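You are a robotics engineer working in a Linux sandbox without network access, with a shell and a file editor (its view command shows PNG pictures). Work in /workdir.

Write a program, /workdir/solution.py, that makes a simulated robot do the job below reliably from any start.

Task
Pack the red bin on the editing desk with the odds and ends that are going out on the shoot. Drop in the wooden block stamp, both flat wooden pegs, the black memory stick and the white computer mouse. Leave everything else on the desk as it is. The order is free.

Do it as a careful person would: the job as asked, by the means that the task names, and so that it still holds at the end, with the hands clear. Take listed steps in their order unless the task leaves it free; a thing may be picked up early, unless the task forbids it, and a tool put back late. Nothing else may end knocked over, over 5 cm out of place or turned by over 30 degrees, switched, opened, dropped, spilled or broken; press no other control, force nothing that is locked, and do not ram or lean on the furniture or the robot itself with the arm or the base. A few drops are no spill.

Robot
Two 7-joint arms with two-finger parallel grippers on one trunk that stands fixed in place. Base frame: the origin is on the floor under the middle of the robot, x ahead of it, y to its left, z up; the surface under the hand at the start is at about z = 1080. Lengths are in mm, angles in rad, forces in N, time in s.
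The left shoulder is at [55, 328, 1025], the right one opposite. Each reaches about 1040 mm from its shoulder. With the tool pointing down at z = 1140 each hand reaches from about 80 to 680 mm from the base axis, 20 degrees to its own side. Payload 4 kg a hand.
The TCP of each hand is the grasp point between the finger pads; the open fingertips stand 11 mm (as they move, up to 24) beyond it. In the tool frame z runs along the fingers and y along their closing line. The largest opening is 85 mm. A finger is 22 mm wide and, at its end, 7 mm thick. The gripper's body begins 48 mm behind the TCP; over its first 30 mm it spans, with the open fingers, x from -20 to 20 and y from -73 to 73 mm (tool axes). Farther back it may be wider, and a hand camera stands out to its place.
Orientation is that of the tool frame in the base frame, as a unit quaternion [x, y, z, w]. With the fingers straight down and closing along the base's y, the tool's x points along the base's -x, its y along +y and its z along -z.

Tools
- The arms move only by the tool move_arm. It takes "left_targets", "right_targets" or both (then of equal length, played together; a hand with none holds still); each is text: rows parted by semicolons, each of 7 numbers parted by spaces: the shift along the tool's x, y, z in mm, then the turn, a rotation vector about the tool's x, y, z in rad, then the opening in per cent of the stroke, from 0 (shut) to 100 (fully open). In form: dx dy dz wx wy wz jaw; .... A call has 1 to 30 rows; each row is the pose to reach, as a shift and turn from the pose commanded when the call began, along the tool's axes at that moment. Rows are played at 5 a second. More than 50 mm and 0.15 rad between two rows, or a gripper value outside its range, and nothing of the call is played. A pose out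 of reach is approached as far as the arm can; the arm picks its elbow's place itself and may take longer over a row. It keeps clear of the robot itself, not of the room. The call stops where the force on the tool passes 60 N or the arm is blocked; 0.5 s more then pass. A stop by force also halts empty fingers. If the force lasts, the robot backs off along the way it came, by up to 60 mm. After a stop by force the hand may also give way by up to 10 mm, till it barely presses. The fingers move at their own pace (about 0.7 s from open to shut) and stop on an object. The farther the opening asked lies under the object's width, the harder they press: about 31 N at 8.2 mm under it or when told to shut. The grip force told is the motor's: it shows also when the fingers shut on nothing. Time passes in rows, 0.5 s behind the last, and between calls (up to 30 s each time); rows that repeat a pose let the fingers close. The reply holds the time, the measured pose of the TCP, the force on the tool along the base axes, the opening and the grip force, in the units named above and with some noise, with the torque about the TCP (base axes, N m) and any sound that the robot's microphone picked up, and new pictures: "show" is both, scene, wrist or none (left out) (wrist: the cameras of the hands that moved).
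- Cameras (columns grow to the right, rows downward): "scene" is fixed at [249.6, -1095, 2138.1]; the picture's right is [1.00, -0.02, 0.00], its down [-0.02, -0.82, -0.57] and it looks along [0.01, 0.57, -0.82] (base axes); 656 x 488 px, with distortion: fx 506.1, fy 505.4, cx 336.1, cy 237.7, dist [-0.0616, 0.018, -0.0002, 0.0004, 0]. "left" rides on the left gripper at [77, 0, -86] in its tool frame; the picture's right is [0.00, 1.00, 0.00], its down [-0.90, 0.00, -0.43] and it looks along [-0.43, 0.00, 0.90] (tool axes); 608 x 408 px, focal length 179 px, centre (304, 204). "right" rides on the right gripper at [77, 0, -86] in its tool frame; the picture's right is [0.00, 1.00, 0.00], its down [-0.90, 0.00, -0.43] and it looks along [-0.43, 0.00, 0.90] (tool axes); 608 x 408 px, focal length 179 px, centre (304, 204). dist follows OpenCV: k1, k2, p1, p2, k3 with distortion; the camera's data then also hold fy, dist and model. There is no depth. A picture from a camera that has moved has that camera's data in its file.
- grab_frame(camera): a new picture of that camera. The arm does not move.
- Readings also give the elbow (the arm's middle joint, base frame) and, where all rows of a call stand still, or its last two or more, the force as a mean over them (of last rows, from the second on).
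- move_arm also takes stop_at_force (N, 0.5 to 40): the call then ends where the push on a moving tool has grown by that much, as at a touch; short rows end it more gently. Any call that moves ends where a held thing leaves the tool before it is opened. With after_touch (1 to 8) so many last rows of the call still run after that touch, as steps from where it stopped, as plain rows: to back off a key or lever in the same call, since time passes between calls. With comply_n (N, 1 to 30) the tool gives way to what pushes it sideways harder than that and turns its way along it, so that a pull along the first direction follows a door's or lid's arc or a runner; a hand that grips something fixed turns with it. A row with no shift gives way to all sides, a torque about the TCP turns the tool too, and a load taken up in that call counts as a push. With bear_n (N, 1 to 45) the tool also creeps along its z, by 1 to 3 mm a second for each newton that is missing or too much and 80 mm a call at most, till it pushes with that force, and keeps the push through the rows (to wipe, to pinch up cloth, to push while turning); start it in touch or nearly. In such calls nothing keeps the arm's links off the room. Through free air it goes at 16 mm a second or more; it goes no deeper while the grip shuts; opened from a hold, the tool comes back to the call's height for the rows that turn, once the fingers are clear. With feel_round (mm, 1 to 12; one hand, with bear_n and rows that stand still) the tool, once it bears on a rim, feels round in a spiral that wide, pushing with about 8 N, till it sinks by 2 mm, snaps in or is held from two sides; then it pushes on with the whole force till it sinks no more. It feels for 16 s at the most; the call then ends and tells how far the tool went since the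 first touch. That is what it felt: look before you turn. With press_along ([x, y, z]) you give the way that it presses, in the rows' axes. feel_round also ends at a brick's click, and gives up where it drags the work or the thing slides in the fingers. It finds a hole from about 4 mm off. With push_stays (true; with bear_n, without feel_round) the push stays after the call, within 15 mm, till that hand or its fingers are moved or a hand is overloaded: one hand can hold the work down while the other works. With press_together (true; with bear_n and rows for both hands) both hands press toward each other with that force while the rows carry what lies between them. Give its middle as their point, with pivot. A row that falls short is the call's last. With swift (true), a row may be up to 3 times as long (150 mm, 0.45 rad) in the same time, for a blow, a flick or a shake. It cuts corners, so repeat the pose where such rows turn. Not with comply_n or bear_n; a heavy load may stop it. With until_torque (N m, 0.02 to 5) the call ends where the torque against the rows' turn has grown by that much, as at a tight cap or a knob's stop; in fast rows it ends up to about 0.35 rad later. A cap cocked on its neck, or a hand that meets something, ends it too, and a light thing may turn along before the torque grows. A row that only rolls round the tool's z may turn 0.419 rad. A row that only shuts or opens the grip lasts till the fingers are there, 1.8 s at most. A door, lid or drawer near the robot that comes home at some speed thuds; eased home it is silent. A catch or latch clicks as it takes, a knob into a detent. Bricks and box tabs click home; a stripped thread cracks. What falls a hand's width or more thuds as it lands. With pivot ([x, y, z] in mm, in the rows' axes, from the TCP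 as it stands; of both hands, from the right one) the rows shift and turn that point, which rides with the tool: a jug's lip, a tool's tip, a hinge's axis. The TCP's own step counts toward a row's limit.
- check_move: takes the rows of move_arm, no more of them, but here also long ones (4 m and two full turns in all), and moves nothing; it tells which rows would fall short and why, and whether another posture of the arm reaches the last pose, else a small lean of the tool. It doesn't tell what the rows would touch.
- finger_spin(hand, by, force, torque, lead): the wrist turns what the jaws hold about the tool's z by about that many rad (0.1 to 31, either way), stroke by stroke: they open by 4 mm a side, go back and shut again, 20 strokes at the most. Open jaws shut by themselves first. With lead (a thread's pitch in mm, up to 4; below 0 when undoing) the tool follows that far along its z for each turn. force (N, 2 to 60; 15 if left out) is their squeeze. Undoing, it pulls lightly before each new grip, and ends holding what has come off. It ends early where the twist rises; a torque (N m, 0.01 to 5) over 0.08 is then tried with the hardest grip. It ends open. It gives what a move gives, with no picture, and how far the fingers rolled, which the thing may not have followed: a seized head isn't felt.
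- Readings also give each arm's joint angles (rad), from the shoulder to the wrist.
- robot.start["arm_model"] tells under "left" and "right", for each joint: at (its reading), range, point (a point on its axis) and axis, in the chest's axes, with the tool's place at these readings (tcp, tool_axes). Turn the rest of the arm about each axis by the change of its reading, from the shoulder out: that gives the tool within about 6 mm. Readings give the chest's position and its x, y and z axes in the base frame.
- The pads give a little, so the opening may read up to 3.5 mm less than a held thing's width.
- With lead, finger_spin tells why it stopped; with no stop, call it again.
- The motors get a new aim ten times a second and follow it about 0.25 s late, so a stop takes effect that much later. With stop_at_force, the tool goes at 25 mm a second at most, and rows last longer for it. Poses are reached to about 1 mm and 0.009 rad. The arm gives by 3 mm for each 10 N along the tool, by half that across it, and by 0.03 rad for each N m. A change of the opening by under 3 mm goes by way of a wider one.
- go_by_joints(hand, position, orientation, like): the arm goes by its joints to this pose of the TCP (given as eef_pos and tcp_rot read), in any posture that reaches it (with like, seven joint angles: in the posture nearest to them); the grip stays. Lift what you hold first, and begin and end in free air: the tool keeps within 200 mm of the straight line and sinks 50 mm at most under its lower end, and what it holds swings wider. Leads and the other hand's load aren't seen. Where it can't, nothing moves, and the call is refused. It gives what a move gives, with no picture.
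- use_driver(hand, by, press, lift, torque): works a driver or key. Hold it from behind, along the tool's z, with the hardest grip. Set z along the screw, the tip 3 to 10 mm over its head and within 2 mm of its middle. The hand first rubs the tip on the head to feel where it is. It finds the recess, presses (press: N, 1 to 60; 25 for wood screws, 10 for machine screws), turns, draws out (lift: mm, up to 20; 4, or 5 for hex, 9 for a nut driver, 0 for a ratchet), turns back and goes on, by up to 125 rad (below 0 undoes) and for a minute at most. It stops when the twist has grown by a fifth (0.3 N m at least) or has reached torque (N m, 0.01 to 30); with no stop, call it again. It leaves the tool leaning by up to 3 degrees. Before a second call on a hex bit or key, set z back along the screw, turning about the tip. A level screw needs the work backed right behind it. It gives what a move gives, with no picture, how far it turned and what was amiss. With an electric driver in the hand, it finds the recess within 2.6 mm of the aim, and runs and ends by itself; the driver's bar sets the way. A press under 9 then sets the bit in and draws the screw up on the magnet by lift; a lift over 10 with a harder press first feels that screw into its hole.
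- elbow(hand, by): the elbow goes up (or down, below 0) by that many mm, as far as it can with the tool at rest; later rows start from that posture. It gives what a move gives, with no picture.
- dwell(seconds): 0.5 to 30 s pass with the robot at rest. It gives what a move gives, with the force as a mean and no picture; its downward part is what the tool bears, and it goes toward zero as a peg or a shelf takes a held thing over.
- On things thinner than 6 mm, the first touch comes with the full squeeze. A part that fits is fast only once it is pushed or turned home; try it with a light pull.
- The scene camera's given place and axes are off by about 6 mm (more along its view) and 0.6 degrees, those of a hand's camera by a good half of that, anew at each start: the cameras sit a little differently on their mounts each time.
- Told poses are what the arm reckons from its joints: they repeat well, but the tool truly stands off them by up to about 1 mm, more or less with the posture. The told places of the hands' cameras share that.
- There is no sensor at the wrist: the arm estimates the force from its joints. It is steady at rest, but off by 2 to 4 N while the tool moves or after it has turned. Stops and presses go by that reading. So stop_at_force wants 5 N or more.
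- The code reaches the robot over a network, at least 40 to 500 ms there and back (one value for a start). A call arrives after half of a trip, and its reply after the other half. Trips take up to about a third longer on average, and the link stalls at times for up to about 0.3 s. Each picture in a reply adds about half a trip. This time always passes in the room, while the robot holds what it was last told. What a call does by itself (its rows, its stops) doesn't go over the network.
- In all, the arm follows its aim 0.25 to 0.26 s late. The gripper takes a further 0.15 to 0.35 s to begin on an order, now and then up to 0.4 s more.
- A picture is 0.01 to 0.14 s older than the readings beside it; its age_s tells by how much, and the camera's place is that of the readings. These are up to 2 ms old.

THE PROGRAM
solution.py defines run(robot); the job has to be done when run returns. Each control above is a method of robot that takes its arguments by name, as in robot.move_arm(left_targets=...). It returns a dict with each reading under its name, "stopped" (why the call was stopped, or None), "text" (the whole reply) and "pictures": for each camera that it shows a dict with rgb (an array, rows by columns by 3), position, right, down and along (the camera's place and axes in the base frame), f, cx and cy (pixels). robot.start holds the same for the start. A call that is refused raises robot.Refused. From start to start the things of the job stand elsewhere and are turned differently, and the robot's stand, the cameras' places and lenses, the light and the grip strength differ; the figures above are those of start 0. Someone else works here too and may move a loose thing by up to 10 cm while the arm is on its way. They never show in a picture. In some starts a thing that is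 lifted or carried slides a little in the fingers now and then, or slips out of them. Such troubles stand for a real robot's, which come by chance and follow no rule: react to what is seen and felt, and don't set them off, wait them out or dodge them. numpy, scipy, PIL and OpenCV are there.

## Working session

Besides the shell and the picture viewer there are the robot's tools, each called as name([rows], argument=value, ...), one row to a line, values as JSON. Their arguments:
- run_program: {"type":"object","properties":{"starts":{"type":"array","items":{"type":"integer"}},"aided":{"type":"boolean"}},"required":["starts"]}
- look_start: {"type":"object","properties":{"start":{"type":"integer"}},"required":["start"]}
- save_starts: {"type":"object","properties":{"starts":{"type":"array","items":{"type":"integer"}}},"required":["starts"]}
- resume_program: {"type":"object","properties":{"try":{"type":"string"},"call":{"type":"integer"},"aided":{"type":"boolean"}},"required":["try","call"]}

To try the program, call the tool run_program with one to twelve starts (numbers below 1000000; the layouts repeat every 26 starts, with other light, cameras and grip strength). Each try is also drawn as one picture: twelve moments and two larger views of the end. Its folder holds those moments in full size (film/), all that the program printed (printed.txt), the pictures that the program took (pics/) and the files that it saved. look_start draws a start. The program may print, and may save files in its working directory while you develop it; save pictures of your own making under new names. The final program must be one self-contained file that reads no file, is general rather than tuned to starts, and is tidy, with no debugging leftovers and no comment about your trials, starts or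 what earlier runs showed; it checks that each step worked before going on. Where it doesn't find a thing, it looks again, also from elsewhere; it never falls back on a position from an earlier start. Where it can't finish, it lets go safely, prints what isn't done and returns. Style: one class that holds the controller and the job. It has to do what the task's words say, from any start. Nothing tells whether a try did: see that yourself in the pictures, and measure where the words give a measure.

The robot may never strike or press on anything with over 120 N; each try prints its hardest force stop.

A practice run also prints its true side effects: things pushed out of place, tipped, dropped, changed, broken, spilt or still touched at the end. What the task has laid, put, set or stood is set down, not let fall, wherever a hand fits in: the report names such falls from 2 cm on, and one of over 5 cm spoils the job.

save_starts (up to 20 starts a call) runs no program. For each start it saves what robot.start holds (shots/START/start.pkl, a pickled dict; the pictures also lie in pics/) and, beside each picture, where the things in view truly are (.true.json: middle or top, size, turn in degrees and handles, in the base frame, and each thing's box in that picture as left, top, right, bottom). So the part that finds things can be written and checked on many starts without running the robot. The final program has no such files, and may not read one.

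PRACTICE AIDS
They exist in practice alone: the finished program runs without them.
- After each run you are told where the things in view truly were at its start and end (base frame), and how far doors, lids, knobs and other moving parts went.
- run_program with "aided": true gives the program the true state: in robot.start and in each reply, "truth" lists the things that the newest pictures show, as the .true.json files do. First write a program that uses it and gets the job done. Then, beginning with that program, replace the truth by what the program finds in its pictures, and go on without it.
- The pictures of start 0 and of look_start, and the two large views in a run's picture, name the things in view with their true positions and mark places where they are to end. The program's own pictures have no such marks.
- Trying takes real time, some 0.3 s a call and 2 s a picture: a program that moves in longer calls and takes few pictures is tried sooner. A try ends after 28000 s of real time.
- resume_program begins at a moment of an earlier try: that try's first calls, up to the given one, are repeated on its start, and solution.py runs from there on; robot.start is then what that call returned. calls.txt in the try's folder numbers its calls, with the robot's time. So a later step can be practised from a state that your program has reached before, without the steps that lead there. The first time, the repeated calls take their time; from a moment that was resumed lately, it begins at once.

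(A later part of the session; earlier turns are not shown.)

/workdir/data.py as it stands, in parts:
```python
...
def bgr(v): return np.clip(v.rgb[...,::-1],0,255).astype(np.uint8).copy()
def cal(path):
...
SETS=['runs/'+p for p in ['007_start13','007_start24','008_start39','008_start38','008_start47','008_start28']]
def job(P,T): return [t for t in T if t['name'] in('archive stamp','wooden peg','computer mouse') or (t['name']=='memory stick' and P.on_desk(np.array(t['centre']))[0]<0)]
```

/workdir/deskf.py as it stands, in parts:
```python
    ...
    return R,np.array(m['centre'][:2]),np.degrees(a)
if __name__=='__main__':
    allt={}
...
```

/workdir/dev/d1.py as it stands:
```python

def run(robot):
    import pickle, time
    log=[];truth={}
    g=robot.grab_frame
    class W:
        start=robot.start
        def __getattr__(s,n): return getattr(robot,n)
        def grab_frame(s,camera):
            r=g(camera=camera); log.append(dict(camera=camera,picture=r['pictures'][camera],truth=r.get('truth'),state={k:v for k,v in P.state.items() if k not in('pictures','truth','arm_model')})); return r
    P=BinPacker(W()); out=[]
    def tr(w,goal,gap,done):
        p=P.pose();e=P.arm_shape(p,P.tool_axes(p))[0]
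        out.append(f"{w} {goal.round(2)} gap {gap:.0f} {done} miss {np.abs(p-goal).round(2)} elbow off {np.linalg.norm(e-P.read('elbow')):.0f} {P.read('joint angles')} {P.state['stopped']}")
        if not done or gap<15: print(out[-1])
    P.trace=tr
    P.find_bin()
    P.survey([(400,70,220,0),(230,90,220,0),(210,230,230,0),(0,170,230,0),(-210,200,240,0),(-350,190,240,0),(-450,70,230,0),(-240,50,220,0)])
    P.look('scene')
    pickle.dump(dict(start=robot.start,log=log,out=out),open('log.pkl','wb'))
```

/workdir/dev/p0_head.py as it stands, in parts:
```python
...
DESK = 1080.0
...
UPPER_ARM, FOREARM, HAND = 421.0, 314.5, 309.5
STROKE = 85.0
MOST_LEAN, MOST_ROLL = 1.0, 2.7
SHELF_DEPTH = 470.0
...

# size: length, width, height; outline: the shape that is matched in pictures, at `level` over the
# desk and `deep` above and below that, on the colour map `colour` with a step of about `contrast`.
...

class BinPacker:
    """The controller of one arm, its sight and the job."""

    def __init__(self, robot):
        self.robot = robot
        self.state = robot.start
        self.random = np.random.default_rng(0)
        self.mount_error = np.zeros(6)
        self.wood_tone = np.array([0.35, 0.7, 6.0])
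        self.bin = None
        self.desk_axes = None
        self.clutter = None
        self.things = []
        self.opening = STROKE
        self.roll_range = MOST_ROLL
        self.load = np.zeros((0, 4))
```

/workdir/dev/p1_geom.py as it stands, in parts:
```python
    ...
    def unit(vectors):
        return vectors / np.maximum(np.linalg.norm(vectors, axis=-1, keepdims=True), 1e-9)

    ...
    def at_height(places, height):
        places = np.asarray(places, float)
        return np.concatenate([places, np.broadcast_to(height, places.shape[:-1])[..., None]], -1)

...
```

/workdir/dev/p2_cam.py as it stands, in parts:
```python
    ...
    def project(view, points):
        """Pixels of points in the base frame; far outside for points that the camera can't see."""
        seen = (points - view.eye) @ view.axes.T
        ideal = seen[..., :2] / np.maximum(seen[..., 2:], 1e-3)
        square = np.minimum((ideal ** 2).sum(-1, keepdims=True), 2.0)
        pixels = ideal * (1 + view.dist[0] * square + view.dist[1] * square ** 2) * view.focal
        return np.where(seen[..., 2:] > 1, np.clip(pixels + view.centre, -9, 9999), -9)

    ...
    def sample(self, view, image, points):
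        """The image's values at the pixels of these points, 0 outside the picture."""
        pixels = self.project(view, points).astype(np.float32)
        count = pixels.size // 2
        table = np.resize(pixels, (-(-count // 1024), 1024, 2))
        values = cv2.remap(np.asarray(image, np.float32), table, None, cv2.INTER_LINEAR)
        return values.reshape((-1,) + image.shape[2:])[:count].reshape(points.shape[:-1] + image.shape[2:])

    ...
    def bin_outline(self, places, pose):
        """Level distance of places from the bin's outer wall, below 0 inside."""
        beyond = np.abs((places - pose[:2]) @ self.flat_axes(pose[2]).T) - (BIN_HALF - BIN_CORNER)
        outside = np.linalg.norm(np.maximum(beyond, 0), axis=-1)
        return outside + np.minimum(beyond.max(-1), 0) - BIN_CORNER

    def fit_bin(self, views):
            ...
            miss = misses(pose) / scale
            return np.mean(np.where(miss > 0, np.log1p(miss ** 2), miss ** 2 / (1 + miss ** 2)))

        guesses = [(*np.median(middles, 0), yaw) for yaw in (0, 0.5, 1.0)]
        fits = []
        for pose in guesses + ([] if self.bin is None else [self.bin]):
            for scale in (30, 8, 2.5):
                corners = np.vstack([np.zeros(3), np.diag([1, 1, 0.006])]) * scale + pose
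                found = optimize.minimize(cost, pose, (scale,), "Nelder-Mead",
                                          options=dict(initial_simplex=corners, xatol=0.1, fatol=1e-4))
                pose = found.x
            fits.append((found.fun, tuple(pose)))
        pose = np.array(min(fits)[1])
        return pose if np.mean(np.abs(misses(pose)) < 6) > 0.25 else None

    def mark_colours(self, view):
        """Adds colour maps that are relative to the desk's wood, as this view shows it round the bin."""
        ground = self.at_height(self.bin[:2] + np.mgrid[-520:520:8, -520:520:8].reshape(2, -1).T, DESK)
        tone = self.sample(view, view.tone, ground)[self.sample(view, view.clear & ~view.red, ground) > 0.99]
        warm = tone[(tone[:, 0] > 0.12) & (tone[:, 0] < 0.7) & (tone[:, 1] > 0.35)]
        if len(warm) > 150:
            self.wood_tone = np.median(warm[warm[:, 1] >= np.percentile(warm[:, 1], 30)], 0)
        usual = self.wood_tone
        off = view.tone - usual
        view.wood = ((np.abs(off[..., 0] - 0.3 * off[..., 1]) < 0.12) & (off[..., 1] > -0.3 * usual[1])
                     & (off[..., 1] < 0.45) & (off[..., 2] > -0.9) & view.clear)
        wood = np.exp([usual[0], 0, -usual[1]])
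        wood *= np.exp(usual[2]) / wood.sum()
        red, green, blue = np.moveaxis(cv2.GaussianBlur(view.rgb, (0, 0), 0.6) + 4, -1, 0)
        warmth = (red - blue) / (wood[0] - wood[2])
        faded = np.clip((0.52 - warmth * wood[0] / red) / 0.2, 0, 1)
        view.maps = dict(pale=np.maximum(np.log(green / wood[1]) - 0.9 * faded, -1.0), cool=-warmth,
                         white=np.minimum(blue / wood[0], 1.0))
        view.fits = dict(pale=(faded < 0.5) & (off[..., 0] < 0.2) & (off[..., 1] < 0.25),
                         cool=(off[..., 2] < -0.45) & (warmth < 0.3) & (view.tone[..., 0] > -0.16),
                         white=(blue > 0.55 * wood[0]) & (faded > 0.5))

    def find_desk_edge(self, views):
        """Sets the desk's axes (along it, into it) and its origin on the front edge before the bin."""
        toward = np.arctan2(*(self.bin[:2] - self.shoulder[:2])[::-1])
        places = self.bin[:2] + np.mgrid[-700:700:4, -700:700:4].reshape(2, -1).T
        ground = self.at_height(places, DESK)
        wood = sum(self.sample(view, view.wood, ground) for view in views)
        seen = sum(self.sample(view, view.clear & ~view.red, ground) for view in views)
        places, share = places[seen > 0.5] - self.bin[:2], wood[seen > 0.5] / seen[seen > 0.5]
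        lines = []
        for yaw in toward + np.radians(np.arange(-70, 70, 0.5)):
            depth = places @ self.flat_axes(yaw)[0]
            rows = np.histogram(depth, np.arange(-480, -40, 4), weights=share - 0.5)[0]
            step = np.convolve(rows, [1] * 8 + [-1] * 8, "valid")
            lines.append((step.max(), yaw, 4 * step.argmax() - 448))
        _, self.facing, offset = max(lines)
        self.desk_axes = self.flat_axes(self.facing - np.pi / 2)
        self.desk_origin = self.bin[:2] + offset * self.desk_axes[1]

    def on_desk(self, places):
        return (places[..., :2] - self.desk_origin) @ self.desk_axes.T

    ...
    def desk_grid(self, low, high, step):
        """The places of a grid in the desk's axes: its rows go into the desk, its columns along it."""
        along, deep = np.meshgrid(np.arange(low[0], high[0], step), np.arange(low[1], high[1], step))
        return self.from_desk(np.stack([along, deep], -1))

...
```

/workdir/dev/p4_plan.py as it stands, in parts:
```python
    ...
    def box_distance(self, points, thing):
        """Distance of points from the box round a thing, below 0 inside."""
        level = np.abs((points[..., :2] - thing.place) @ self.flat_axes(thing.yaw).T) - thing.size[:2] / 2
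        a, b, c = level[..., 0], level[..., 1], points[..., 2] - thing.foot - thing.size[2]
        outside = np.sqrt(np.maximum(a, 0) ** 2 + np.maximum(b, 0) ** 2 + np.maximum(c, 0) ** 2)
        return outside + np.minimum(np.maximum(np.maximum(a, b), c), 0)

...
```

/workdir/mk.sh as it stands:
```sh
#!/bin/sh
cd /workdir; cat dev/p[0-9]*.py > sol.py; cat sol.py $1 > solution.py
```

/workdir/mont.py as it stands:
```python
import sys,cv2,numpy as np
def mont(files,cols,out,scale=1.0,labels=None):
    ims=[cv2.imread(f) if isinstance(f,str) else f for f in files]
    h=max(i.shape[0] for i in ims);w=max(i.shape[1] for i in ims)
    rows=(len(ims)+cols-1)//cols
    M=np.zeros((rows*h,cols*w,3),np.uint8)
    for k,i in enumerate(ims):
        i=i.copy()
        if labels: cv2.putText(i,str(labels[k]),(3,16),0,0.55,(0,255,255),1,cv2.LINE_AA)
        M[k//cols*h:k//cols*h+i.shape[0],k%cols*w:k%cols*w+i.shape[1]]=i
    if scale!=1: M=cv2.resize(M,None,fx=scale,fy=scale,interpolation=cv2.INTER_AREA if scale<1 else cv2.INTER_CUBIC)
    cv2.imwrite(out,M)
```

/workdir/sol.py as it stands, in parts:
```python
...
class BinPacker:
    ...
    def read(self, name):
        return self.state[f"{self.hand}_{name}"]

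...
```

View /workdir/v/a.png

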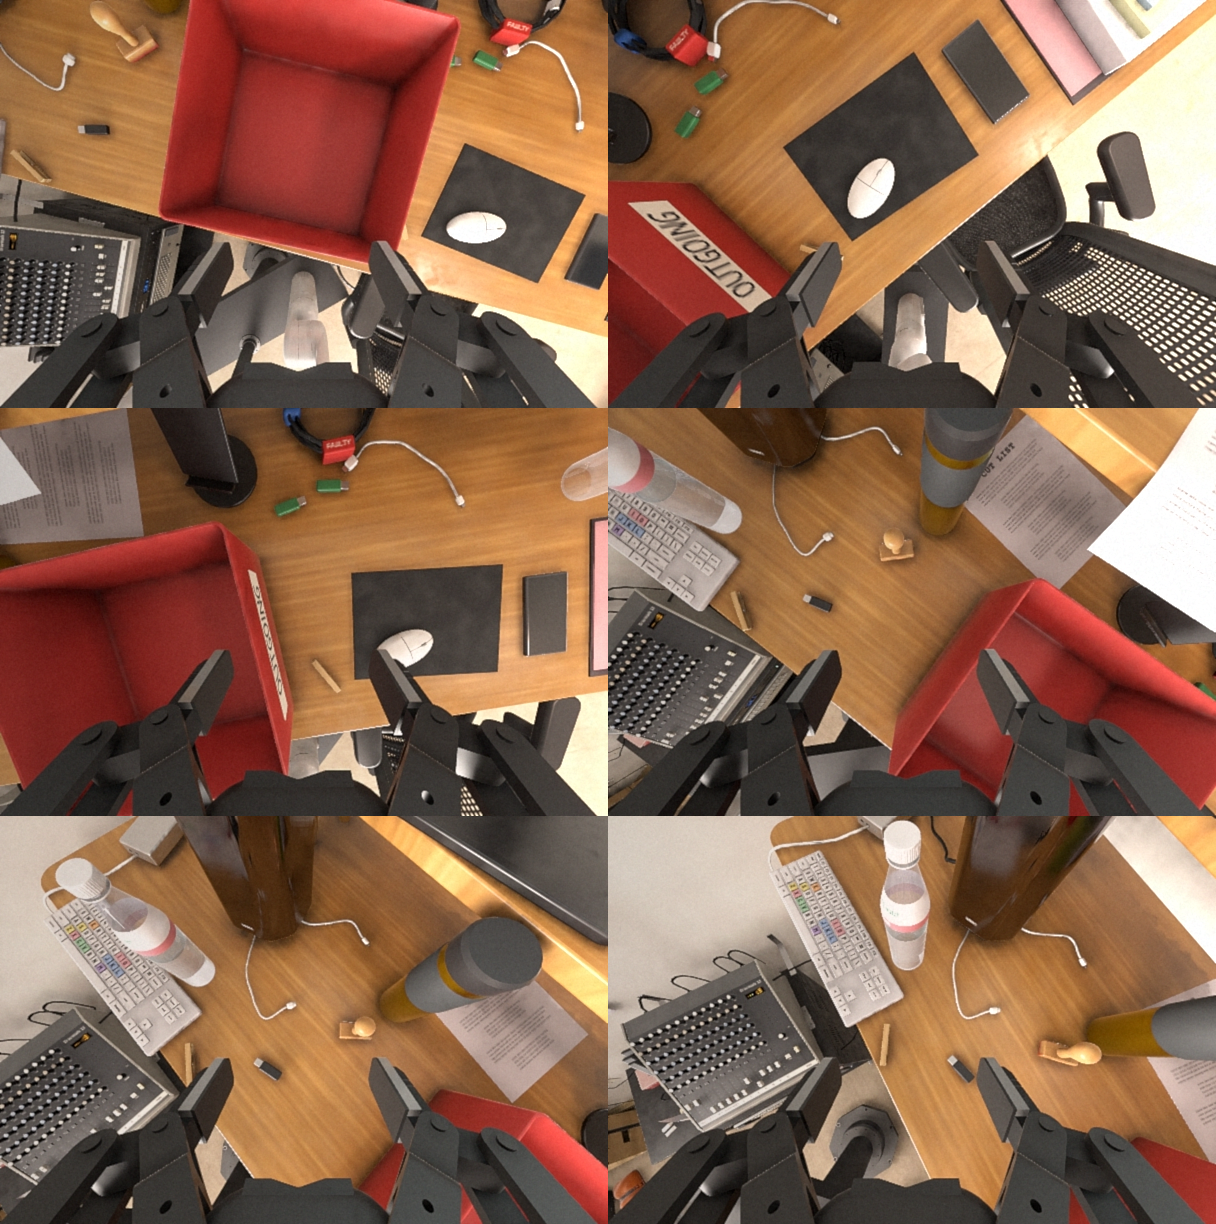

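View /workdir/start0/pics/000_scene.png

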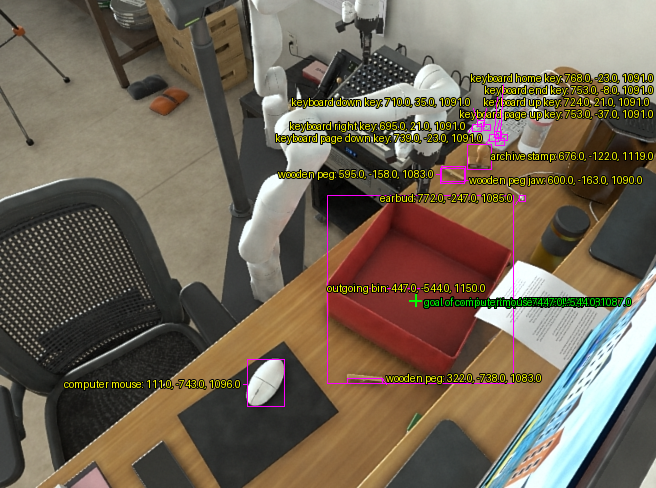

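```bash
cd /workdir && cat > t_crop.py <<'E'
from data import *
from mont import mont
import sys
name=sys.argv[1];ims=[]
for p in SETS:
    P,W,S,T=cal(p);W=W[:9]
    t=[x for x in job(P,T) if x['name']==name][0];c=np.array(t['centre'])
    order=sorted(W,key=lambda v:np.linalg.norm(v.eye-c))[:5]
    for v in order:
        px=P.project(v,c);M=np.array([[2.5,0,100-2.5*px[0]],[0,2.5,90-2.5*px[1]]])
        im=cv2.warpAffine(bgr(v),M,(200,180),flags=cv2.INTER_CUBIC);ims.append(im)
mont(ims,5,'v/a.png')
E
python3 t_crop.py 'archive stamp'
```

```text
(no output)
```

View /workdir/v/a.png

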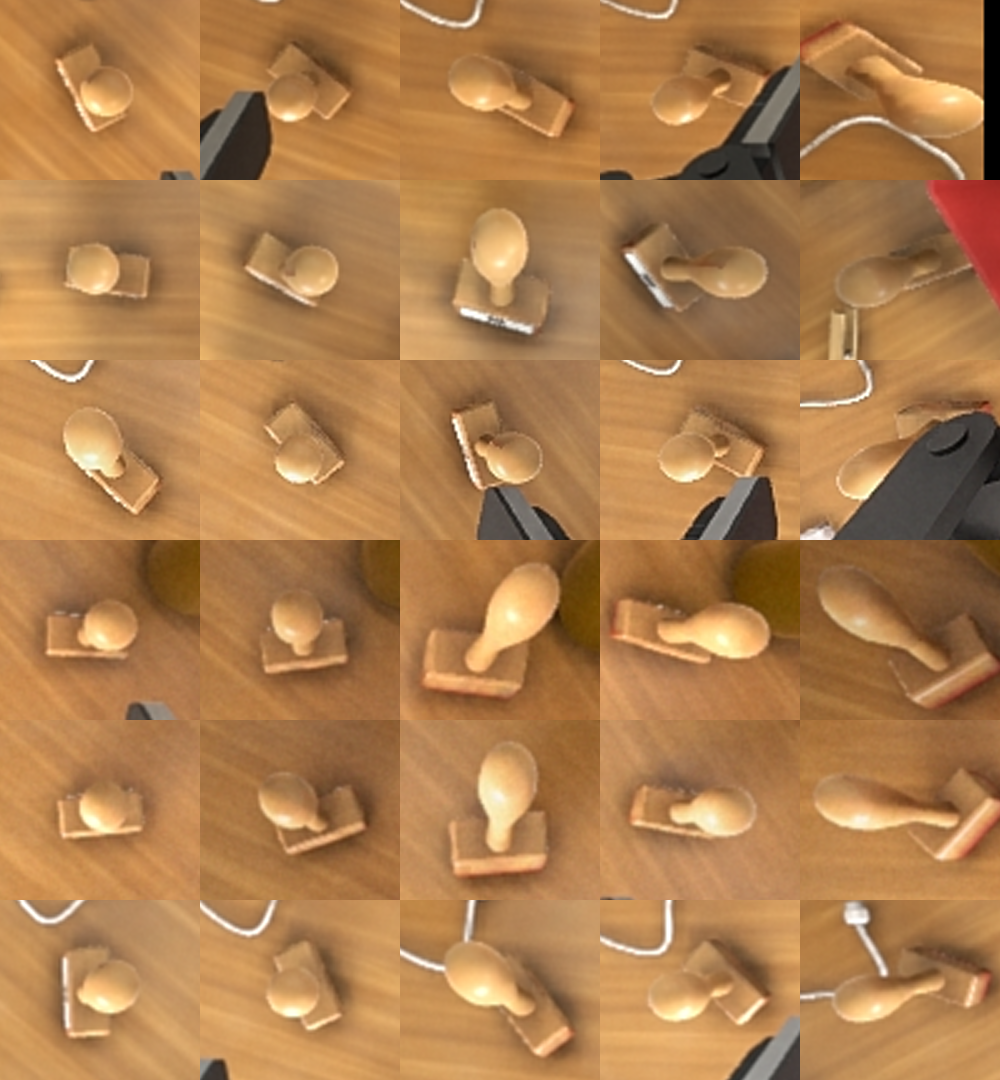

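```bash
cd /workdir && python3 t_crop.py 'wooden peg' && cp v/a.png v/b.png && python3 t_crop.py 'memory stick' && python3 - <<'E'
import cv2,numpy as np
a=cv2.imread('/workdir/v/a.png');b=cv2.imread('/workdir/v/b.png')
cv2.imwrite('/workdir/v/a.png',np.hstack([b[:,:600],a[:,:600]]))
E
```

```text
(no output)
```

View /workdir/v/a.png

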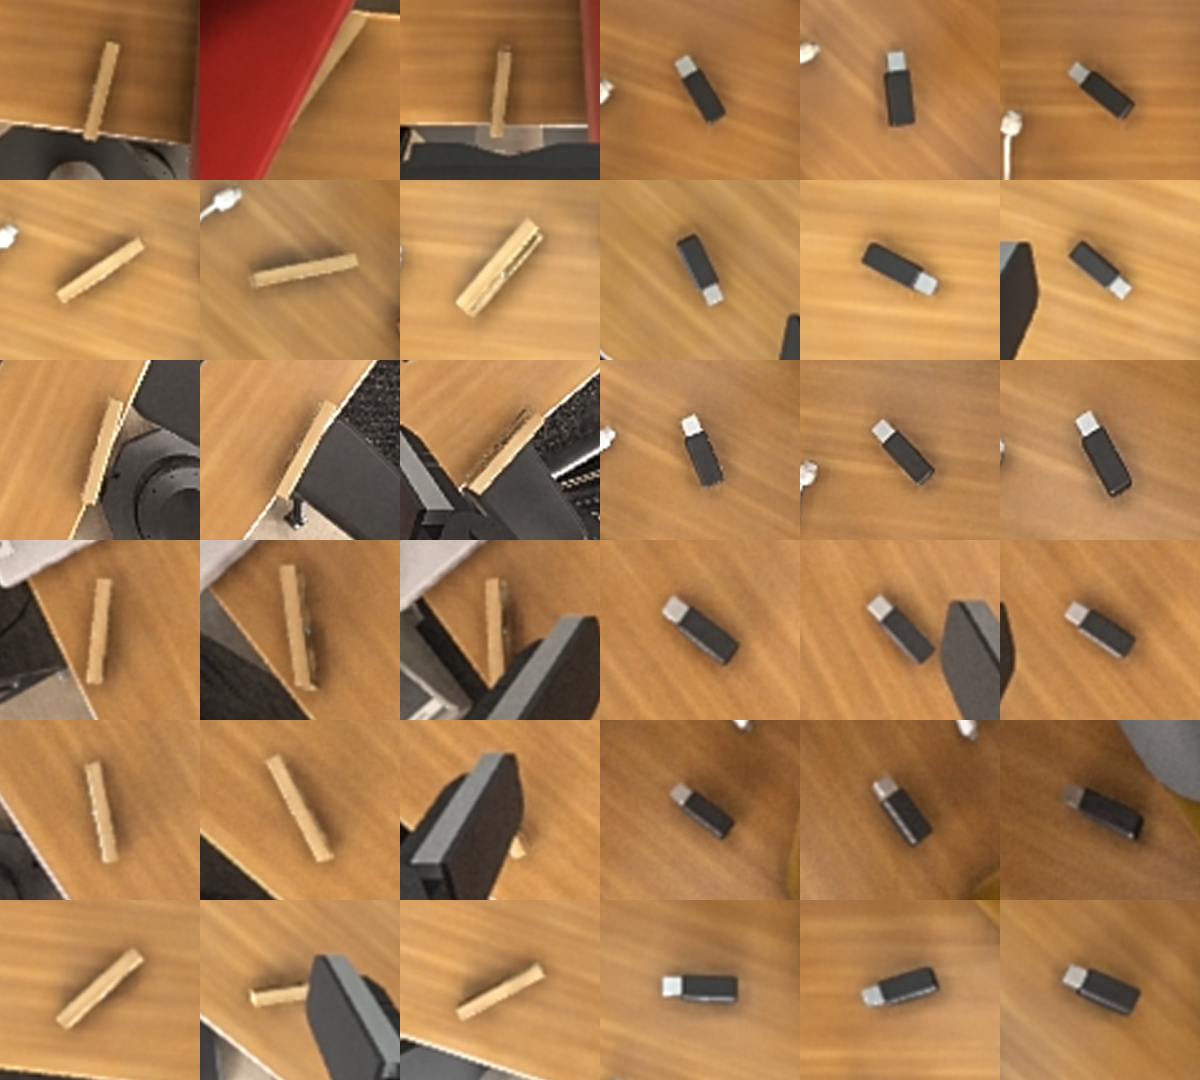

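```bash
cd /workdir && python3 - <<'E'
import re
s=open('dev/p0_head.py').read()
a=s.index('# size: length');b=s.index('class BinPacker')
s=s[:a]+'''# How each thing may lie. size: the box round it; half, level: the half axes and the height of the part
# that is matched in pictures and gripped; colour, contrast: the map that shows it, and its step there.
KINDS = [
    Record(name="stamp", size=(62, 62, 78), round=True, half=(15, 15, 20), level=58, colour="pale", contrast=0.1),
    Record(name="stamp", size=(98, 62, 32), round=True, half=(20, 15, 15), level=15, colour="pale", contrast=0.1),
    Record(name="peg", size=(74, 10, 13), round=False, half=(37, 5, 6), level=6, colour="pale", contrast=0.15),
    Record(name="stick", size=(68, 18, 9), round=False, half=(21, 9, 4.5), level=4.5, colour="dark", contrast=0.3),
    Record(name="mouse", size=(111, 60, 29), round=True, half=(55, 30, 13), level=14, colour="white", contrast=0.25),
]
WANTED = {"stamp": 1, "peg": 2, "stick": 1, "mouse": 1}


'''+s[b:]
open('dev/p0_head.py','w').write(s)
s=open('dev/p2_cam.py').read()
a=s.index('        view.maps = dict(');b=s.index('    def find_desk_edge')
s=s[:a]+'''        maps = dict(pale=(np.maximum(np.log(green / wood[1]) - 0.9 * faded, -1.0),
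                          (faded < 0.5) & (off[..., 0] < 0.2) & (off[..., 1] < 0.25) & (off[..., 2] > -0.45)),
                    dark=(-np.minimum(red / wood[0], 0.9),
                          (off[..., 2] < -0.3) & (warmth < 0.3) & (view.tone[..., 0] > -0.16)),
                    white=(np.minimum(blue / wood[0], 1.0), (blue > 0.55 * wood[0]) & (faded > 0.5)))
        mat = (off[..., 2] < -0.45) & (warmth < 0.2)
        view.maps = {name: np.dstack([*pair, view.clear, view.red, view.wood | mat & (name != "dark")])
                     .astype(np.float32) for name, pair in maps.items()}

'''+s[b:]
open('dev/p2_cam.py','w').write(s)
E
cat > dev/p3_find.py <<'E'
    # ------------------------------------------------------------------ the things

    @staticmethod
    def outline(kind, slope):
        """Points (complex, in the kind's axes) on its outline as seen along `slope`, just within it
        on its upper side, and their normals. They come in four groups: each end and each side."""
        a, b, c = kind.half
        if kind.round:
            normals = np.exp(1j * np.pi / 12 * (np.arange(24) - 2.5))
            rise = c * (normals * slope.conj()).real
            points = a * a * normals.real + 1j * b * b * normals.imag + c * rise * slope
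            points /= np.sqrt((a * normals.real) ** 2 + (b * normals.imag) ** 2 + rise ** 2)
            return points, points, normals
        spread = np.linspace(-1, 1, 6)
        points = np.concatenate([a + 0.3j * b * spread, 0.85 * a * spread + 1j * b])
        points, normals = np.concatenate([points, -points]), np.repeat([1, 1j, -1, -1j], 6)
        return points + c * slope * np.sign((normals * slope.conj()).real), points + c * slope, normals

    def match(self, view, kind, poses):
        """How well (up to 1) the view shows the kind at poses (x, y, yaw); nan where it is hidden."""
        middle, turn = poses[:, :1] + 1j * poses[:, 1:2], np.exp(1j * poses[:, 2:])
        height = view.eye[2] - DESK - kind.level
        slope = (middle - complex(*view.eye[:2])) / height
        outer, inner, normals = self.outline(kind, slope / turn)
        gap = np.clip(1.7 * height * np.hypot(np.abs(slope), 1) / view.focal[0], 2.2, 4.2)
        probes = middle + turn * np.stack([inner - gap * normals, outer + gap * normals, outer + 13 * normals])
        probes = self.at_height(np.stack([probes.real, probes.imag], -1), DESK + kind.level)
        inside, outside, around = self.sample(view, view.maps[kind.colour], probes)
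        shown = (inside[..., 2] > 0.99) & (outside[..., 2] > 0.99) & (inside[..., 3] < 0.5)
        count = np.maximum(shown.sum(-1), 1)
        steps = np.tanh((inside[..., 0] - outside[..., 0]) / kind.contrast) * shown
        groups = (steps + 0.6 * ~shown).reshape(len(poses), 4, 6).mean(-1)
        coloured = (inside[..., 1] * shown).sum(-1) / count
        bare = ((around[..., 3] + around[..., 4] + 0.5 - 0.5 * around[..., 2]) * shown).sum(-1) / count
        score = 0.7 * groups.mean(-1) + 0.3 * groups.min(-1)
        score *= np.minimum(coloured / 0.55, 1) * np.minimum(bare / 0.6, 1)
        return np.where((shown.mean(-1) > 0.55) & (np.abs(slope[:, 0]) < 1.8), score, np.nan)

    def joint_match(self, views, kind, poses):
        """The mean match of the views that show these poses, the poorer views counting less."""
        scores = np.array([self.match(view, kind, poses) for view in views])
        ranked = -np.sort(-np.nan_to_num(scores, nan=-9), axis=0)[:4]
        weights = (ranked > -9) * np.array([[1.0], [1.0], [0.7], [0.4]])[:len(ranked)]
        return (np.maximum(ranked, 0) * weights).sum(0) / (weights.sum(0) + 0.1)

    def seeds(self, view, kind, middle, radius):
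        """The poses near `middle` that look most like the kind in one view."""
        step = max(kind.half[1] / 5, 3.0)
        centre = self.on_desk(np.asarray(middle))
        low, high = np.maximum(centre - radius, [-900, -12]), np.minimum(centre + radius, [900, SHELF_DEPTH])
        if np.any(high - low < 4 * step):
            return []
        ground = self.at_height(self.desk_grid(low, high, step), DESK + kind.level)
        colour, fits, clear, _, bare = np.moveaxis(self.sample(view, view.maps[kind.colour], ground), -1, 0)
        core, around, bare = (cv2.GaussianBlur(image, (0, 0), share * kind.half[1] / step)
                              for image, share in ((colour, 0.3), (colour, 1.8), (bare, 3.0)))
        likely = (core - around > 0.3 * kind.contrast) & (fits > 0.5) & (clear > 0.5) & (bare > 0.2)
        likely &= np.linalg.norm(ground[..., :2] - view.eye[:2], axis=-1) < 1.8 * (view.eye[2] - DESK - kind.level)
        places = ground[likely & (self.bin_outline(ground[..., :2], self.bin) > 0)][:, :2]
        if not len(places):
            return []
        yaws = np.linspace(0, np.pi, int(1 + min(5 * kind.half[0] / kind.half[1] - 5, 23)), endpoint=False)
        poses = np.column_stack([np.repeat(places, len(yaws), 0), np.tile(yaws, len(places))])
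        scores = np.nan_to_num(self.match(view, kind, poses))
        found = []
        while len(found) < 4 and scores.max() > 0.3:
            found.append(poses[scores.argmax()])
            scores[np.linalg.norm(poses[:, :2] - found[-1][:2], axis=-1) < 25] = 0
        return found

    def detect(self, views, kind, middle=None, radius=600):
        """The things of this kind that the views show on the desk, the likeliest first."""
        found = []
        for view in views:
            for pose in self.seeds(view, kind, view.eye[:2] if middle is None else middle, radius):
                if any(np.linalg.norm(pose[:2] - thing.place) < 8 and thing.score > 0.6 for thing in found):
                    continue
                showing = [other for other in views if np.isfinite(self.match(other, kind, pose[None])[0])]
                for spread in (3.0, 1.5, 1.0, 0.6, 0.3):
                    tries = pose + spread * np.mgrid[-1:2, -1:2, -1:2].reshape(3, -1).T * [1, 1, 1 / kind.half[0]]
                    scores = self.joint_match(showing, kind, tries)
                    pose = tries[scores.argmax()]
                found.append(Record(**vars(kind), kind=kind, place=pose[:2], yaw=pose[2], score=scores.max()))
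        found.sort(key=lambda thing: -thing.score)
        return [thing for rank, thing in enumerate(found)
                if all(self.box_distance(np.array([*thing.place, DESK]), other) > 6 for other in found[:rank])]

E
sed -i 's/@ self.flat_axes(thing.yaw).T) - thing.size\[:2\] \/ 2/@ self.flat_axes(thing.yaw).T) - np.array(thing.size[:2]) \/ 2/; s/points\[..., 2\] - thing.foot - thing.size\[2\]/points[..., 2] - DESK - thing.size[2]/' dev/p4_plan.py
./mk.sh dev/d1.py
cat > t_det.py <<'E'
from data import *
import time,sys
NM={'stamp':'archive stamp','peg':'wooden peg','stick':'memory stick','mouse':'computer mouse'}
for p in (sys.argv[1:] or SETS):
    P,W,S,T=cal(p);W=W[:9];line=p[5:]
    for k in KINDS:
        n=k.name;t=time.time();F=P.detect(W,k);t=time.time()-t
        tr=[x for x in job(P,T) if x['name']==NM[n]];line+=f' | {n} {t:.1f}s'
        for f in F[:WANTED[n]+1]:
            x=min(tr,key=lambda x:np.linalg.norm(f.place-x['centre'][:2]));d=np.linalg.norm(f.place-x['centre'][:2])
            line+=f" {f.score:.2f}"+(f"({d:.1f},{(np.degrees(f.yaw)-x['yaw']+90)%180-90:.0f})" if d<15 else f"X{P.on_desk(f.place).round()}")
    print(line)
E
python3 t_det.py
```

```text
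007_start13 | stamp 1.1s 0.60(4.1,49) 0.52X[-642.  455.] | stamp 2.2s 0.66X[-398.  130.] 0.65X[566. 145.] | peg 7.9s 0.91(1.2,-2) 0.85X[-187.    3.] 0.73X[197.   2.] | stick 0.8s 0.80(7.8,4) 0.53X[-330.  -13.] | mouse 0.3s 0.91(0.9,-2) 0.48X[747. 421.]
007_start24 | stamp 1.0s 0.76(4.3,64) 0.52X[-296.   13.] | stamp 2.0s 0.62X[670. 186.] 0.61X[553. 145.] | peg 9.4s 0.95(0.5,-2) 0.93(0.8,-2) 0.72X[-894.  366.] | stick 0.9s 0.86(6.8,-1) 0.54X[593. 217.] | mouse 0.4s 0.89(0.9,1) 0.52X[731. 422.]
008_start39 | stamp 1.3s 0.62X[160.   7.] 0.61X[-853.  190.] | stamp 2.3s 0.72X[613. 143.] 0.61X[-273.    0.] | peg 9.3s 0.90(4.1,-2) 0.73X[-869.  266.] 0.68X[-136.    6.] | stick 0.8s 0.85(10.2,-3) 0.47X[665. 228.] | mouse 0.5s 0.96(2.8,0) 0.45X[-883.  265.]
008_start38 | stamp 1.2s 0.85(4.8,-73) 0.70X[622. 366.] | stamp 2.2s 0.66(12.5,-5) 0.59X[563. 182.] | peg 9.3s 0.96(1.5,-2) 0.86X[17.  6.] 0.84(1.4,0) | stick 0.9s 0.86(9.8,-0) 0.52X[321. -12.] | mouse 0.3s 0.91(1.6,5) 0.31X[ 84. 361.]
008_start47 | stamp 1.2s 0.74(4.6,-74) 0.70X[-206.    0.] | stamp 2.6s 0.77X[-182.  -10.] 0.68X[572. 387.] | peg 9.7s 0.95(1.7,-3) 0.66X[885.   2.] 0.65X[264.   9.] | stick 0.9s 0.81(10.3,-1) 0.52X[177. -11.] | mouse 0.4s 0.84(2.2,5) 0.47X[610. 401.]
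008_start28 | stamp 1.3s 0.70(3.8,89) 0.50X[179.  27.] | stamp 2.5s 0.73X[561. 143.] 0.62X[-404.  149.] | peg 9.2s 0.93(2.5,-1) 0.90(2.9,-1) 0.74X[-192.    3.] | stick 0.9s 0.87(10.4,-1) 0.49X[617. 228.] | mouse 0.5s 0.93(0.3,-0) 0.55X[751. 400.]
```

```bash
cd /workdir && cat > t_fp.py <<'E'
from data import *
from mont import mont
import sys
def draw(P,v,k,pose,z=3,sz=(200,170)):
    mid=complex(*pose[:2]);turn=np.exp(1j*pose[2]);sl=(mid-complex(*v.eye[:2]))/(v.eye[2]-DESK-k.level)
    o,i,n=P.outline(k,np.array([[sl/turn]]));px=P.project(v,np.array([*pose[:2],DESK+k.level]))
    M=np.array([[z,0,sz[0]/2-z*px[0]],[0,z,sz[1]/2-z*px[1]]]);im=cv2.warpAffine(bgr(v),M,sz,flags=cv2.INTER_CUBIC)
    q=mid+turn*o[0];q=P.project(v,P.at_height(np.stack([q.real,q.imag],-1),DESK+k.level))*z+M[:,2]
    for p in q: cv2.circle(im,(int(p[0]*4),int(p[1]*4)),3,(255,255,0),-1,cv2.LINE_AA,2)
    cv2.putText(im,f"{P.match(v,k,pose[None])[0]:.2f}",(2,14),0,.5,(0,255,0),1);return im
def row(P,W,k,pose,n=3):
    sc=[np.nan_to_num(P.match(v,k,pose[None])[0],nan=-1) for v in W]
    return [draw(P,W[i],k,pose) for i in np.argsort(sc)[::-1][:n]]
if __name__=='__main__':
  ims=[]
  for p in SETS:
    P,W,S,T=cal(p);W=W[:9]
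    k=KINDS[0];t=[x for x in job(P,T) if 'stamp' in x['name']][0];F=P.detect(W,k,t['centre'][:2],30)
    ims+=row(P,W,k,np.array([*(F[0].place if F else t['centre'][:2]),0]))
    k=KINDS[2];tr=[x for x in job(P,T) if 'peg' in x['name']];F=P.detect(W,k)
    f=[f for f in F if min(np.linalg.norm(f.place-x['centre'][:2]) for x in tr)>15][0]
    ims+=row(P,W,k,np.array([*f.place,f.yaw]))
    print(p,[(P.on_desk(np.array(x['centre'])).round(),[round(P.match(v,k,np.array([[*x['centre'][:2],np.radians(x['yaw'])]]))[0],2) for v in W]) for x in tr])
  mont(ims,6,'v/a.png')
E
python3 t_fp.py | sed 's/np.float64//g'
```

```text
runs/007_start13 [(array([-213.,   33.]), [(nan), (nan), (nan), (nan), (nan), (nan), (nan), (nan), (1.0)]), (array([293.,   2.]), [(0.7), (nan), (0.9), (nan), (0.26), (nan), (nan), (nan), (nan)])]
runs/007_start24 [(array([-385.,  236.]), [(0.95), (nan), (nan), (nan), (nan), (0.98), (0.98), (0.98), (0.98)]), (array([205., 237.]), [(nan), (nan), (0.98), (0.95), (nan), (nan), (nan), (nan), (nan)])]
runs/008_start39 [(array([341.,   3.]), [(0.23), (0.75), (0.92), (nan), (0.28), (nan), (nan), (nan), (nan)]), (array([-165.,   35.]), [(nan), (nan), (nan), (nan), (nan), (nan), (nan), (nan), (0.98)])]
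runs/008_start38 [(array([-492.,   31.]), [(0.95), (nan), (nan), (nan), (0.78), (0.97), (0.76), (0.99), (0.99)]), (array([225., 119.]), [(nan), (nan), (0.95), (0.78), (nan), (nan), (nan), (nan), (nan)])]
runs/008_start47 [(array([-409.,   55.]), [(0.81), (nan), (nan), (nan), (0.68), (0.94), (nan), (0.98), (0.98)]), (array([247.,  44.]), [(0.1), (nan), (0.99), (nan), (nan), (nan), (nan), (nan), (nan)])]
runs/008_start28 [(array([-318.,   62.]), [(nan), (nan), (nan), (nan), (nan), (0.76), (0.94), (nan), (0.97)]), (array([214.,  23.]), [(nan), (nan), (0.98), (nan), (nan), (nan), (nan), (nan), (nan)])]
```

View /workdir/v/a.png

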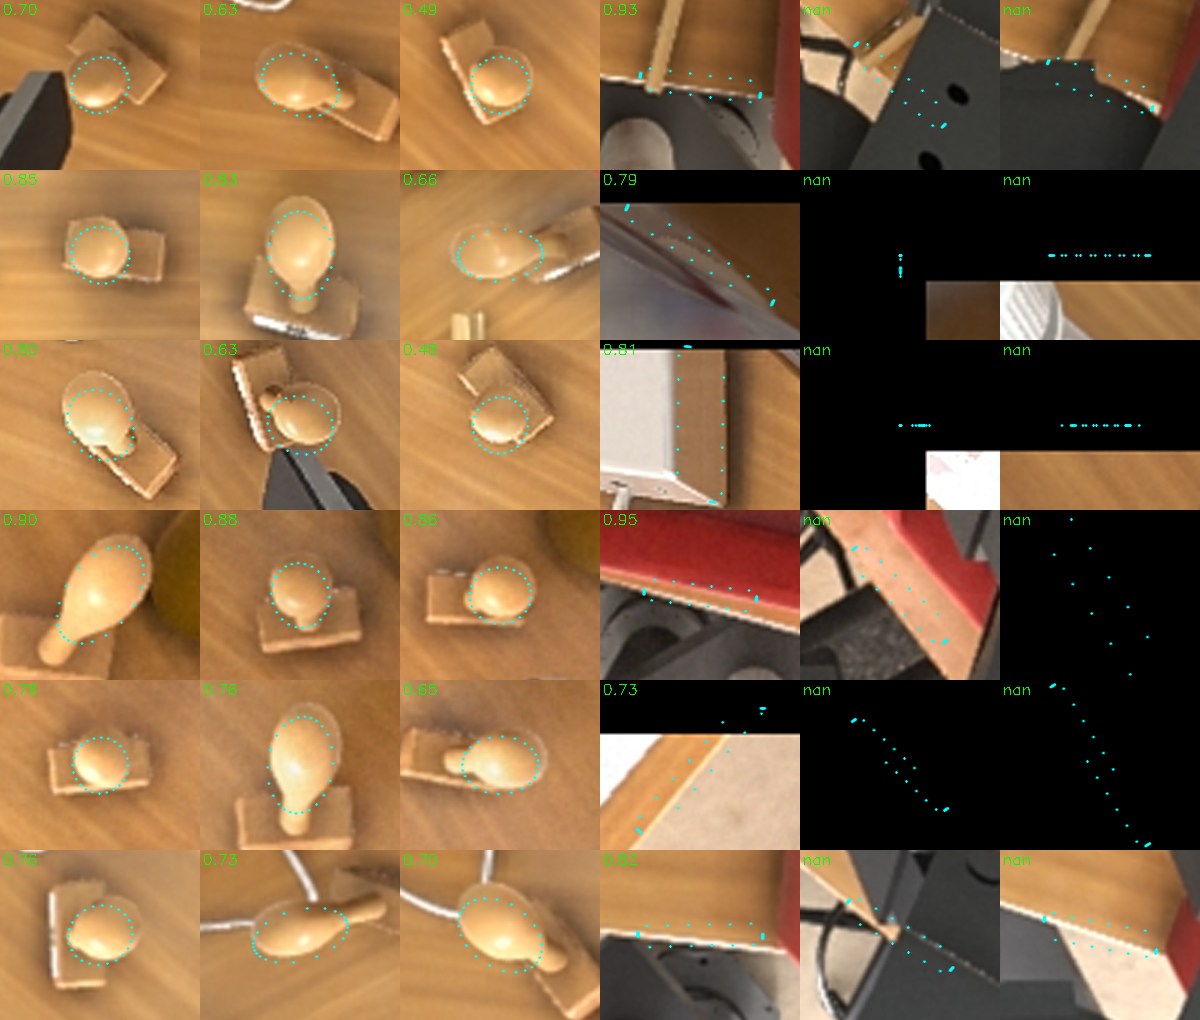

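```bash
cd /workdir && cat > t_edge.py <<'E'
from data import *
from scipy import optimize
def edges(P,v,sig=0.6,blur=0.9,k=2.5):
    L=np.log(cv2.GaussianBlur(v.rgb,(0,0),sig)@np.array([.3,.5,.2],np.float32)+12)
    g=cv2.Scharr(L,-1,1,0)/32+1j*cv2.Scharr(L,-1,0,1)/32
    m=np.abs(g);noise=np.median(m[v.wood])
    e=g*g;E=np.dstack([e.real,e.imag,m*m]).astype(np.float32);E=cv2.GaussianBlur(E,(0,0),blur)
    v.noise=noise
    return E[...,:2]/(E[...,2:]+(k*noise)**2)
def escore(P,v,k,poses):
    mid,turn=poses[:,:1]+1j*poses[:,1:2],np.exp(1j*poses[:,2:]);sl=(mid-complex(*v.eye[:2]))/(v.eye[2]-DESK-k.level)
    o,i,n=P.outline(k,sl/turn);q=mid+turn*np.stack([o,o+1j*n]);q=P.at_height(np.stack([q.real,q.imag],-1),DESK+k.level)
    px=P.project(v,q);t=(px[1]-px[0])@[1,1j];t=t/np.maximum(abs(t),1e-6);e=P.sample(v,v.E,q[0])@[1,1j];c=P.sample(v,v.clear,q[0])>.99
    s=-(e*t.conj()**2).real
    return np.where((c.mean(-1)>.6)&(abs(sl[:,0])<1.8),(s*c).sum(-1)/np.maximum(c.sum(-1),1),np.nan)
if __name__=='__main__':
  D=[]
  for p in SETS:
    P,W,S,T=cal(p);W=W[:9]
    for v in W: v.E=edges(P,v)
    print([round(float(v.noise),4) for v in W][:3]);D.append((P,W,T))
  g=np.mgrid[-3:4,-3:4].reshape(2,-1).T*1.0
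  def tot(k,nm,verbose=False):
    r=[]
    for P,W,T in D:
        for t in [x for x in job(P,T) if nm in x['name']]:
            yaw=np.radians(t['yaw']);c=np.array(t['centre'][:2])
            gg=g if nm!='stick' else np.vstack([g+s*6.5*np.array([np.cos(yaw),np.sin(yaw)]) for s in(-1,1)])
            poses=np.column_stack([c+gg,np.full(len(gg),yaw)])
            s=np.array([escore(P,v,k,poses) for v in W]);s=s[np.isfinite(s).all(1)]
            if len(s):
                b=s.mean(0).argmax();r.append(s[:,b].mean())
                if verbose: print('  ',gg[b].round(1),s[:,b].round(2))
    return np.mean(r)
  for ki,nm,x0 in((0,'stamp',(15,15,20,58)),(2,'peg',(37,5,6,6)),(3,'stick',(21,9,4.5,4.5)),(4,'mouse',(55,30,13,14))):
    k=KINDS[ki]
    def f(x): return -tot(Record(**{**vars(k),'half':x[:3],'level':x[3]}),nm)
    r=optimize.minimize(f,x0,method='Nelder-Mead',options=dict(initial_simplex=np.vstack([x0,x0+1.5*np.eye(4)]),xatol=.2,fatol=.003))
    print(nm,-f(np.array(x0)),r.x,-r.fun);tot(Record(**{**vars(k),'half':r.x[:3],'level':r.x[3]}),nm,ki==0)
E
python3 t_edge.py
```

```text
[0.0127, 0.0129, 0.0123]
[0.0118, 0.0121, 0.0103]
[0.0116, 0.0125, 0.0119]
[0.0123, 0.0128, 0.0124]
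[0.0123, 0.0128, 0.0137]
[0.0117, 0.0115, 0.0117]
stamp 0.4281382014120842 [15.83 16.84 14.05 61.43] 0.4881497546036793
   [ 0. -1.] [0.34 0.55 0.51 0.43]
   [0. 0.] [0.41 0.29 0.71 0.62 0.54 0.75]
   [ 1. -2.] [0.51 0.44 0.43 0.58]
   [-1.  1.] [0.46 0.41 0.41 0.65 0.68 0.74]
   [-1. -1.] [0.31 0.3  0.45 0.46 0.47 0.64]
   [ 0. -1.] [0.36 0.41 0.48 0.49 0.41]
peg 0.505360960444773 [37.81  4.2   0.55  9.14] 0.5674187532003875
stick 0.8222838781670062 [18.7   7.93  2.81  3.21] 0.8853769063527442
mouse 0.9248109085407791 [57.31 31.97 15.05 11.05] 0.9384552688546535
```

```bash
cd /workdir && python3 - <<'E'
s=open('dev/p0_head.py').read()
a=s.index('# How each thing');b=s.index('WANTED')
s=s[:a]+'''# How each thing may lie. size: the box round it; half, level: the half axes and the height of the part
# that is matched in pictures and gripped; colour, contrast: the map that shows it, and its step there.
KINDS = [
    Record(name="stamp", size=(62, 62, 78), round=True, half=(16, 16, 16), level=61, colour="pale", contrast=0.08),
    Record(name="stamp", size=(120, 62, 32), round=True, half=(18, 16, 16), level=16, colour="pale", contrast=0.08),
    Record(name="peg", size=(74, 10, 13), round=False, half=(37, 4.6, 4), level=7, colour="pale", contrast=0.15),
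    Record(name="stick", size=(68, 18, 9), round=False, half=(19.5, 8.5, 4), level=4, colour="dark", contrast=0.3),
    Record(name="mouse", size=(111, 60, 29), round=True, half=(56, 31, 15), level=12, colour="white", contrast=0.25),
]
'''+s[b:]
open('dev/p0_head.py','w').write(s)
s=open('dev/p2_cam.py').read()
s=s.replace('''                     .astype(np.float32) for name, pair in maps.items()}
''','''                     .astype(np.float32) for name, pair in maps.items()}
        light = np.log(0.3 * red + 0.5 * green + 0.2 * blue + 8)
        square = (cv2.Scharr(light, -1, 1, 0) + 1j * cv2.Scharr(light, -1, 0, 1)) ** 2
        grain = np.percentile(np.abs(square)[view.clear], 33)
        tensor = cv2.GaussianBlur(np.dstack([square.real, square.imag, np.abs(square)]), (0, 0), 0.9)
        view.edges = tensor[..., :2] / (tensor[..., 2:] + 5 * grain + 0.02)
''')
open('dev/p2_cam.py','w').write(s)
s=open('dev/p3_find.py').read()
a=s.index('        probes = middle + turn');b=s.index('        coloured = ')
s=s[:a]+'''        probes = [inner - gap * normals, outer + gap * normals, outer + 13 * normals, outer, outer + 1j * normals]
        probes = middle + turn * np.stack(probes)
        probes = self.at_height(np.stack([probes.real, probes.imag], -1), DESK + kind.level)
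        inside, outside, around = self.sample(view, view.maps[kind.colour], probes[:3])
        shown = (inside[..., 2] > 0.99) & (outside[..., 2] > 0.99) & (inside[..., 3] < 0.5)
        count = np.maximum(shown.sum(-1), 1)
        tangent = self.unit(self.project(view, probes[4]) - self.project(view, probes[3])) @ [1, -1j]
        sharp = -(self.sample(view, view.edges, probes[3]) @ [1, 1j] * tangent ** 2).real
        steps = np.tanh((inside[..., 0] - outside[..., 0]) / kind.contrast)
        groups = np.where(shown, 0.45 * steps + 0.55 * np.minimum(1.5 * sharp, 1), 0.45)
        groups = groups.reshape(len(poses), 4, 6).mean(-1)
'''+s[b:]
s=s.replace('''        likely &= np.linalg.norm(ground[..., :2] - view.eye[:2], axis=-1) < 1.8 * (view.eye[2] - DESK - kind.level)
''','''        likely &= np.linalg.norm(ground[..., :2] - view.eye[:2], axis=-1) < 1.8 * (view.eye[2] - DESK - kind.level)
        likely &= np.linalg.norm(ground[..., :2] - self.shoulder[:2], axis=-1) < REACH
''')
open('dev/p3_find.py','w').write(s)
s=open('dev/p0_head.py').read()
s=s.replace('STROKE = 85.0','STROKE, REACH = 85.0, 920.0')
open('dev/p0_head.py','w').write(s)
E
./mk.sh dev/d1.py; python3 t_det.py
```

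```text
007_start13 | stamp 1.9s 0.56(1.3,52) 0.41X[-656.  467.] | stamp 2.0s 0.47X[565. 146.] 0.45X[-398.  128.] | peg 12.6s 0.86(1.4,-3) 0.54X[-162.    2.] 0.50(2.0,4) | stick 1.1s 0.91(5.9,1) 0.41X[-330.  -17.] | mouse 0.5s 0.94(1.1,-2) 0.36X[-640.  142.]
007_start24 | stamp 1.6s 0.81(1.1,56) 0.37X[222. 244.] | stamp 1.9s 0.46X[553. 145.] 0.45(11.9,51) | peg 12.7s 0.95(0.8,0) 0.93(0.8,0) 0.49X[-326.    3.] | stick 0.9s 0.93(7.2,-1) 0.37X[-583.  309.] | mouse 0.6s 0.87(3.1,-3) 0.31X[-588.   49.]
008_start39 | stamp 1.8s 0.48(2.7,83) 0.47X[-842.  190.] | stamp 1.9s 0.47X[612. 143.] 0.42X[-815.  302.] | peg 16.5s 0.84(1.0,-0) 0.55X[-867.  263.] 0.54(3.1,2) | stick 1.4s 0.92(9.4,4) 0.40X[649. 114.] | mouse 0.6s 0.97(2.7,1) 0.43X[-892.  255.]
008_start38 | stamp 1.6s 0.78(0.9,-77) 0.49X[615. 363.] | stamp 2.0s 0.50X[152.  -9.] 0.42X[560. 144.] | peg 15.3s 0.88(1.2,-1) 0.81(1.0,-1) 0.48X[707. 416.] | stick 1.2s 0.90(8.2,-3) 0.40X[318. -12.] | mouse 0.5s 0.96(1.5,5) 0.38X[-647.  148.]
008_start47 | stamp 2.0s 0.61X[524. 372.] 0.61(1.2,-68) | stamp 2.3s 0.59X[571. 387.] 0.46X[-193.  -11.] | peg 17.7s 0.91(0.6,-3) 0.49(1.7,-2) 0.49X[-164.   -5.] | stick 1.5s 0.88(9.2,-1) 0.39X[484. 118.] | mouse 0.6s 0.83(2.4,5) 0.49X[605. 395.]
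008_start28 | stamp 2.2s 0.56(2.0,75) 0.30X[218. 223.] | stamp 2.1s 0.56X[561. 143.] 0.41X[-553.  437.] | peg 14.9s 0.92(1.7,0) 0.90(2.4,1) 0.51X[163.  -0.] | stick 1.2s 0.92(7.8,-5) 0.34X[591. 114.] | mouse 0.7s 0.95(1.7,-0) 0.34X[-595.   57.]
```

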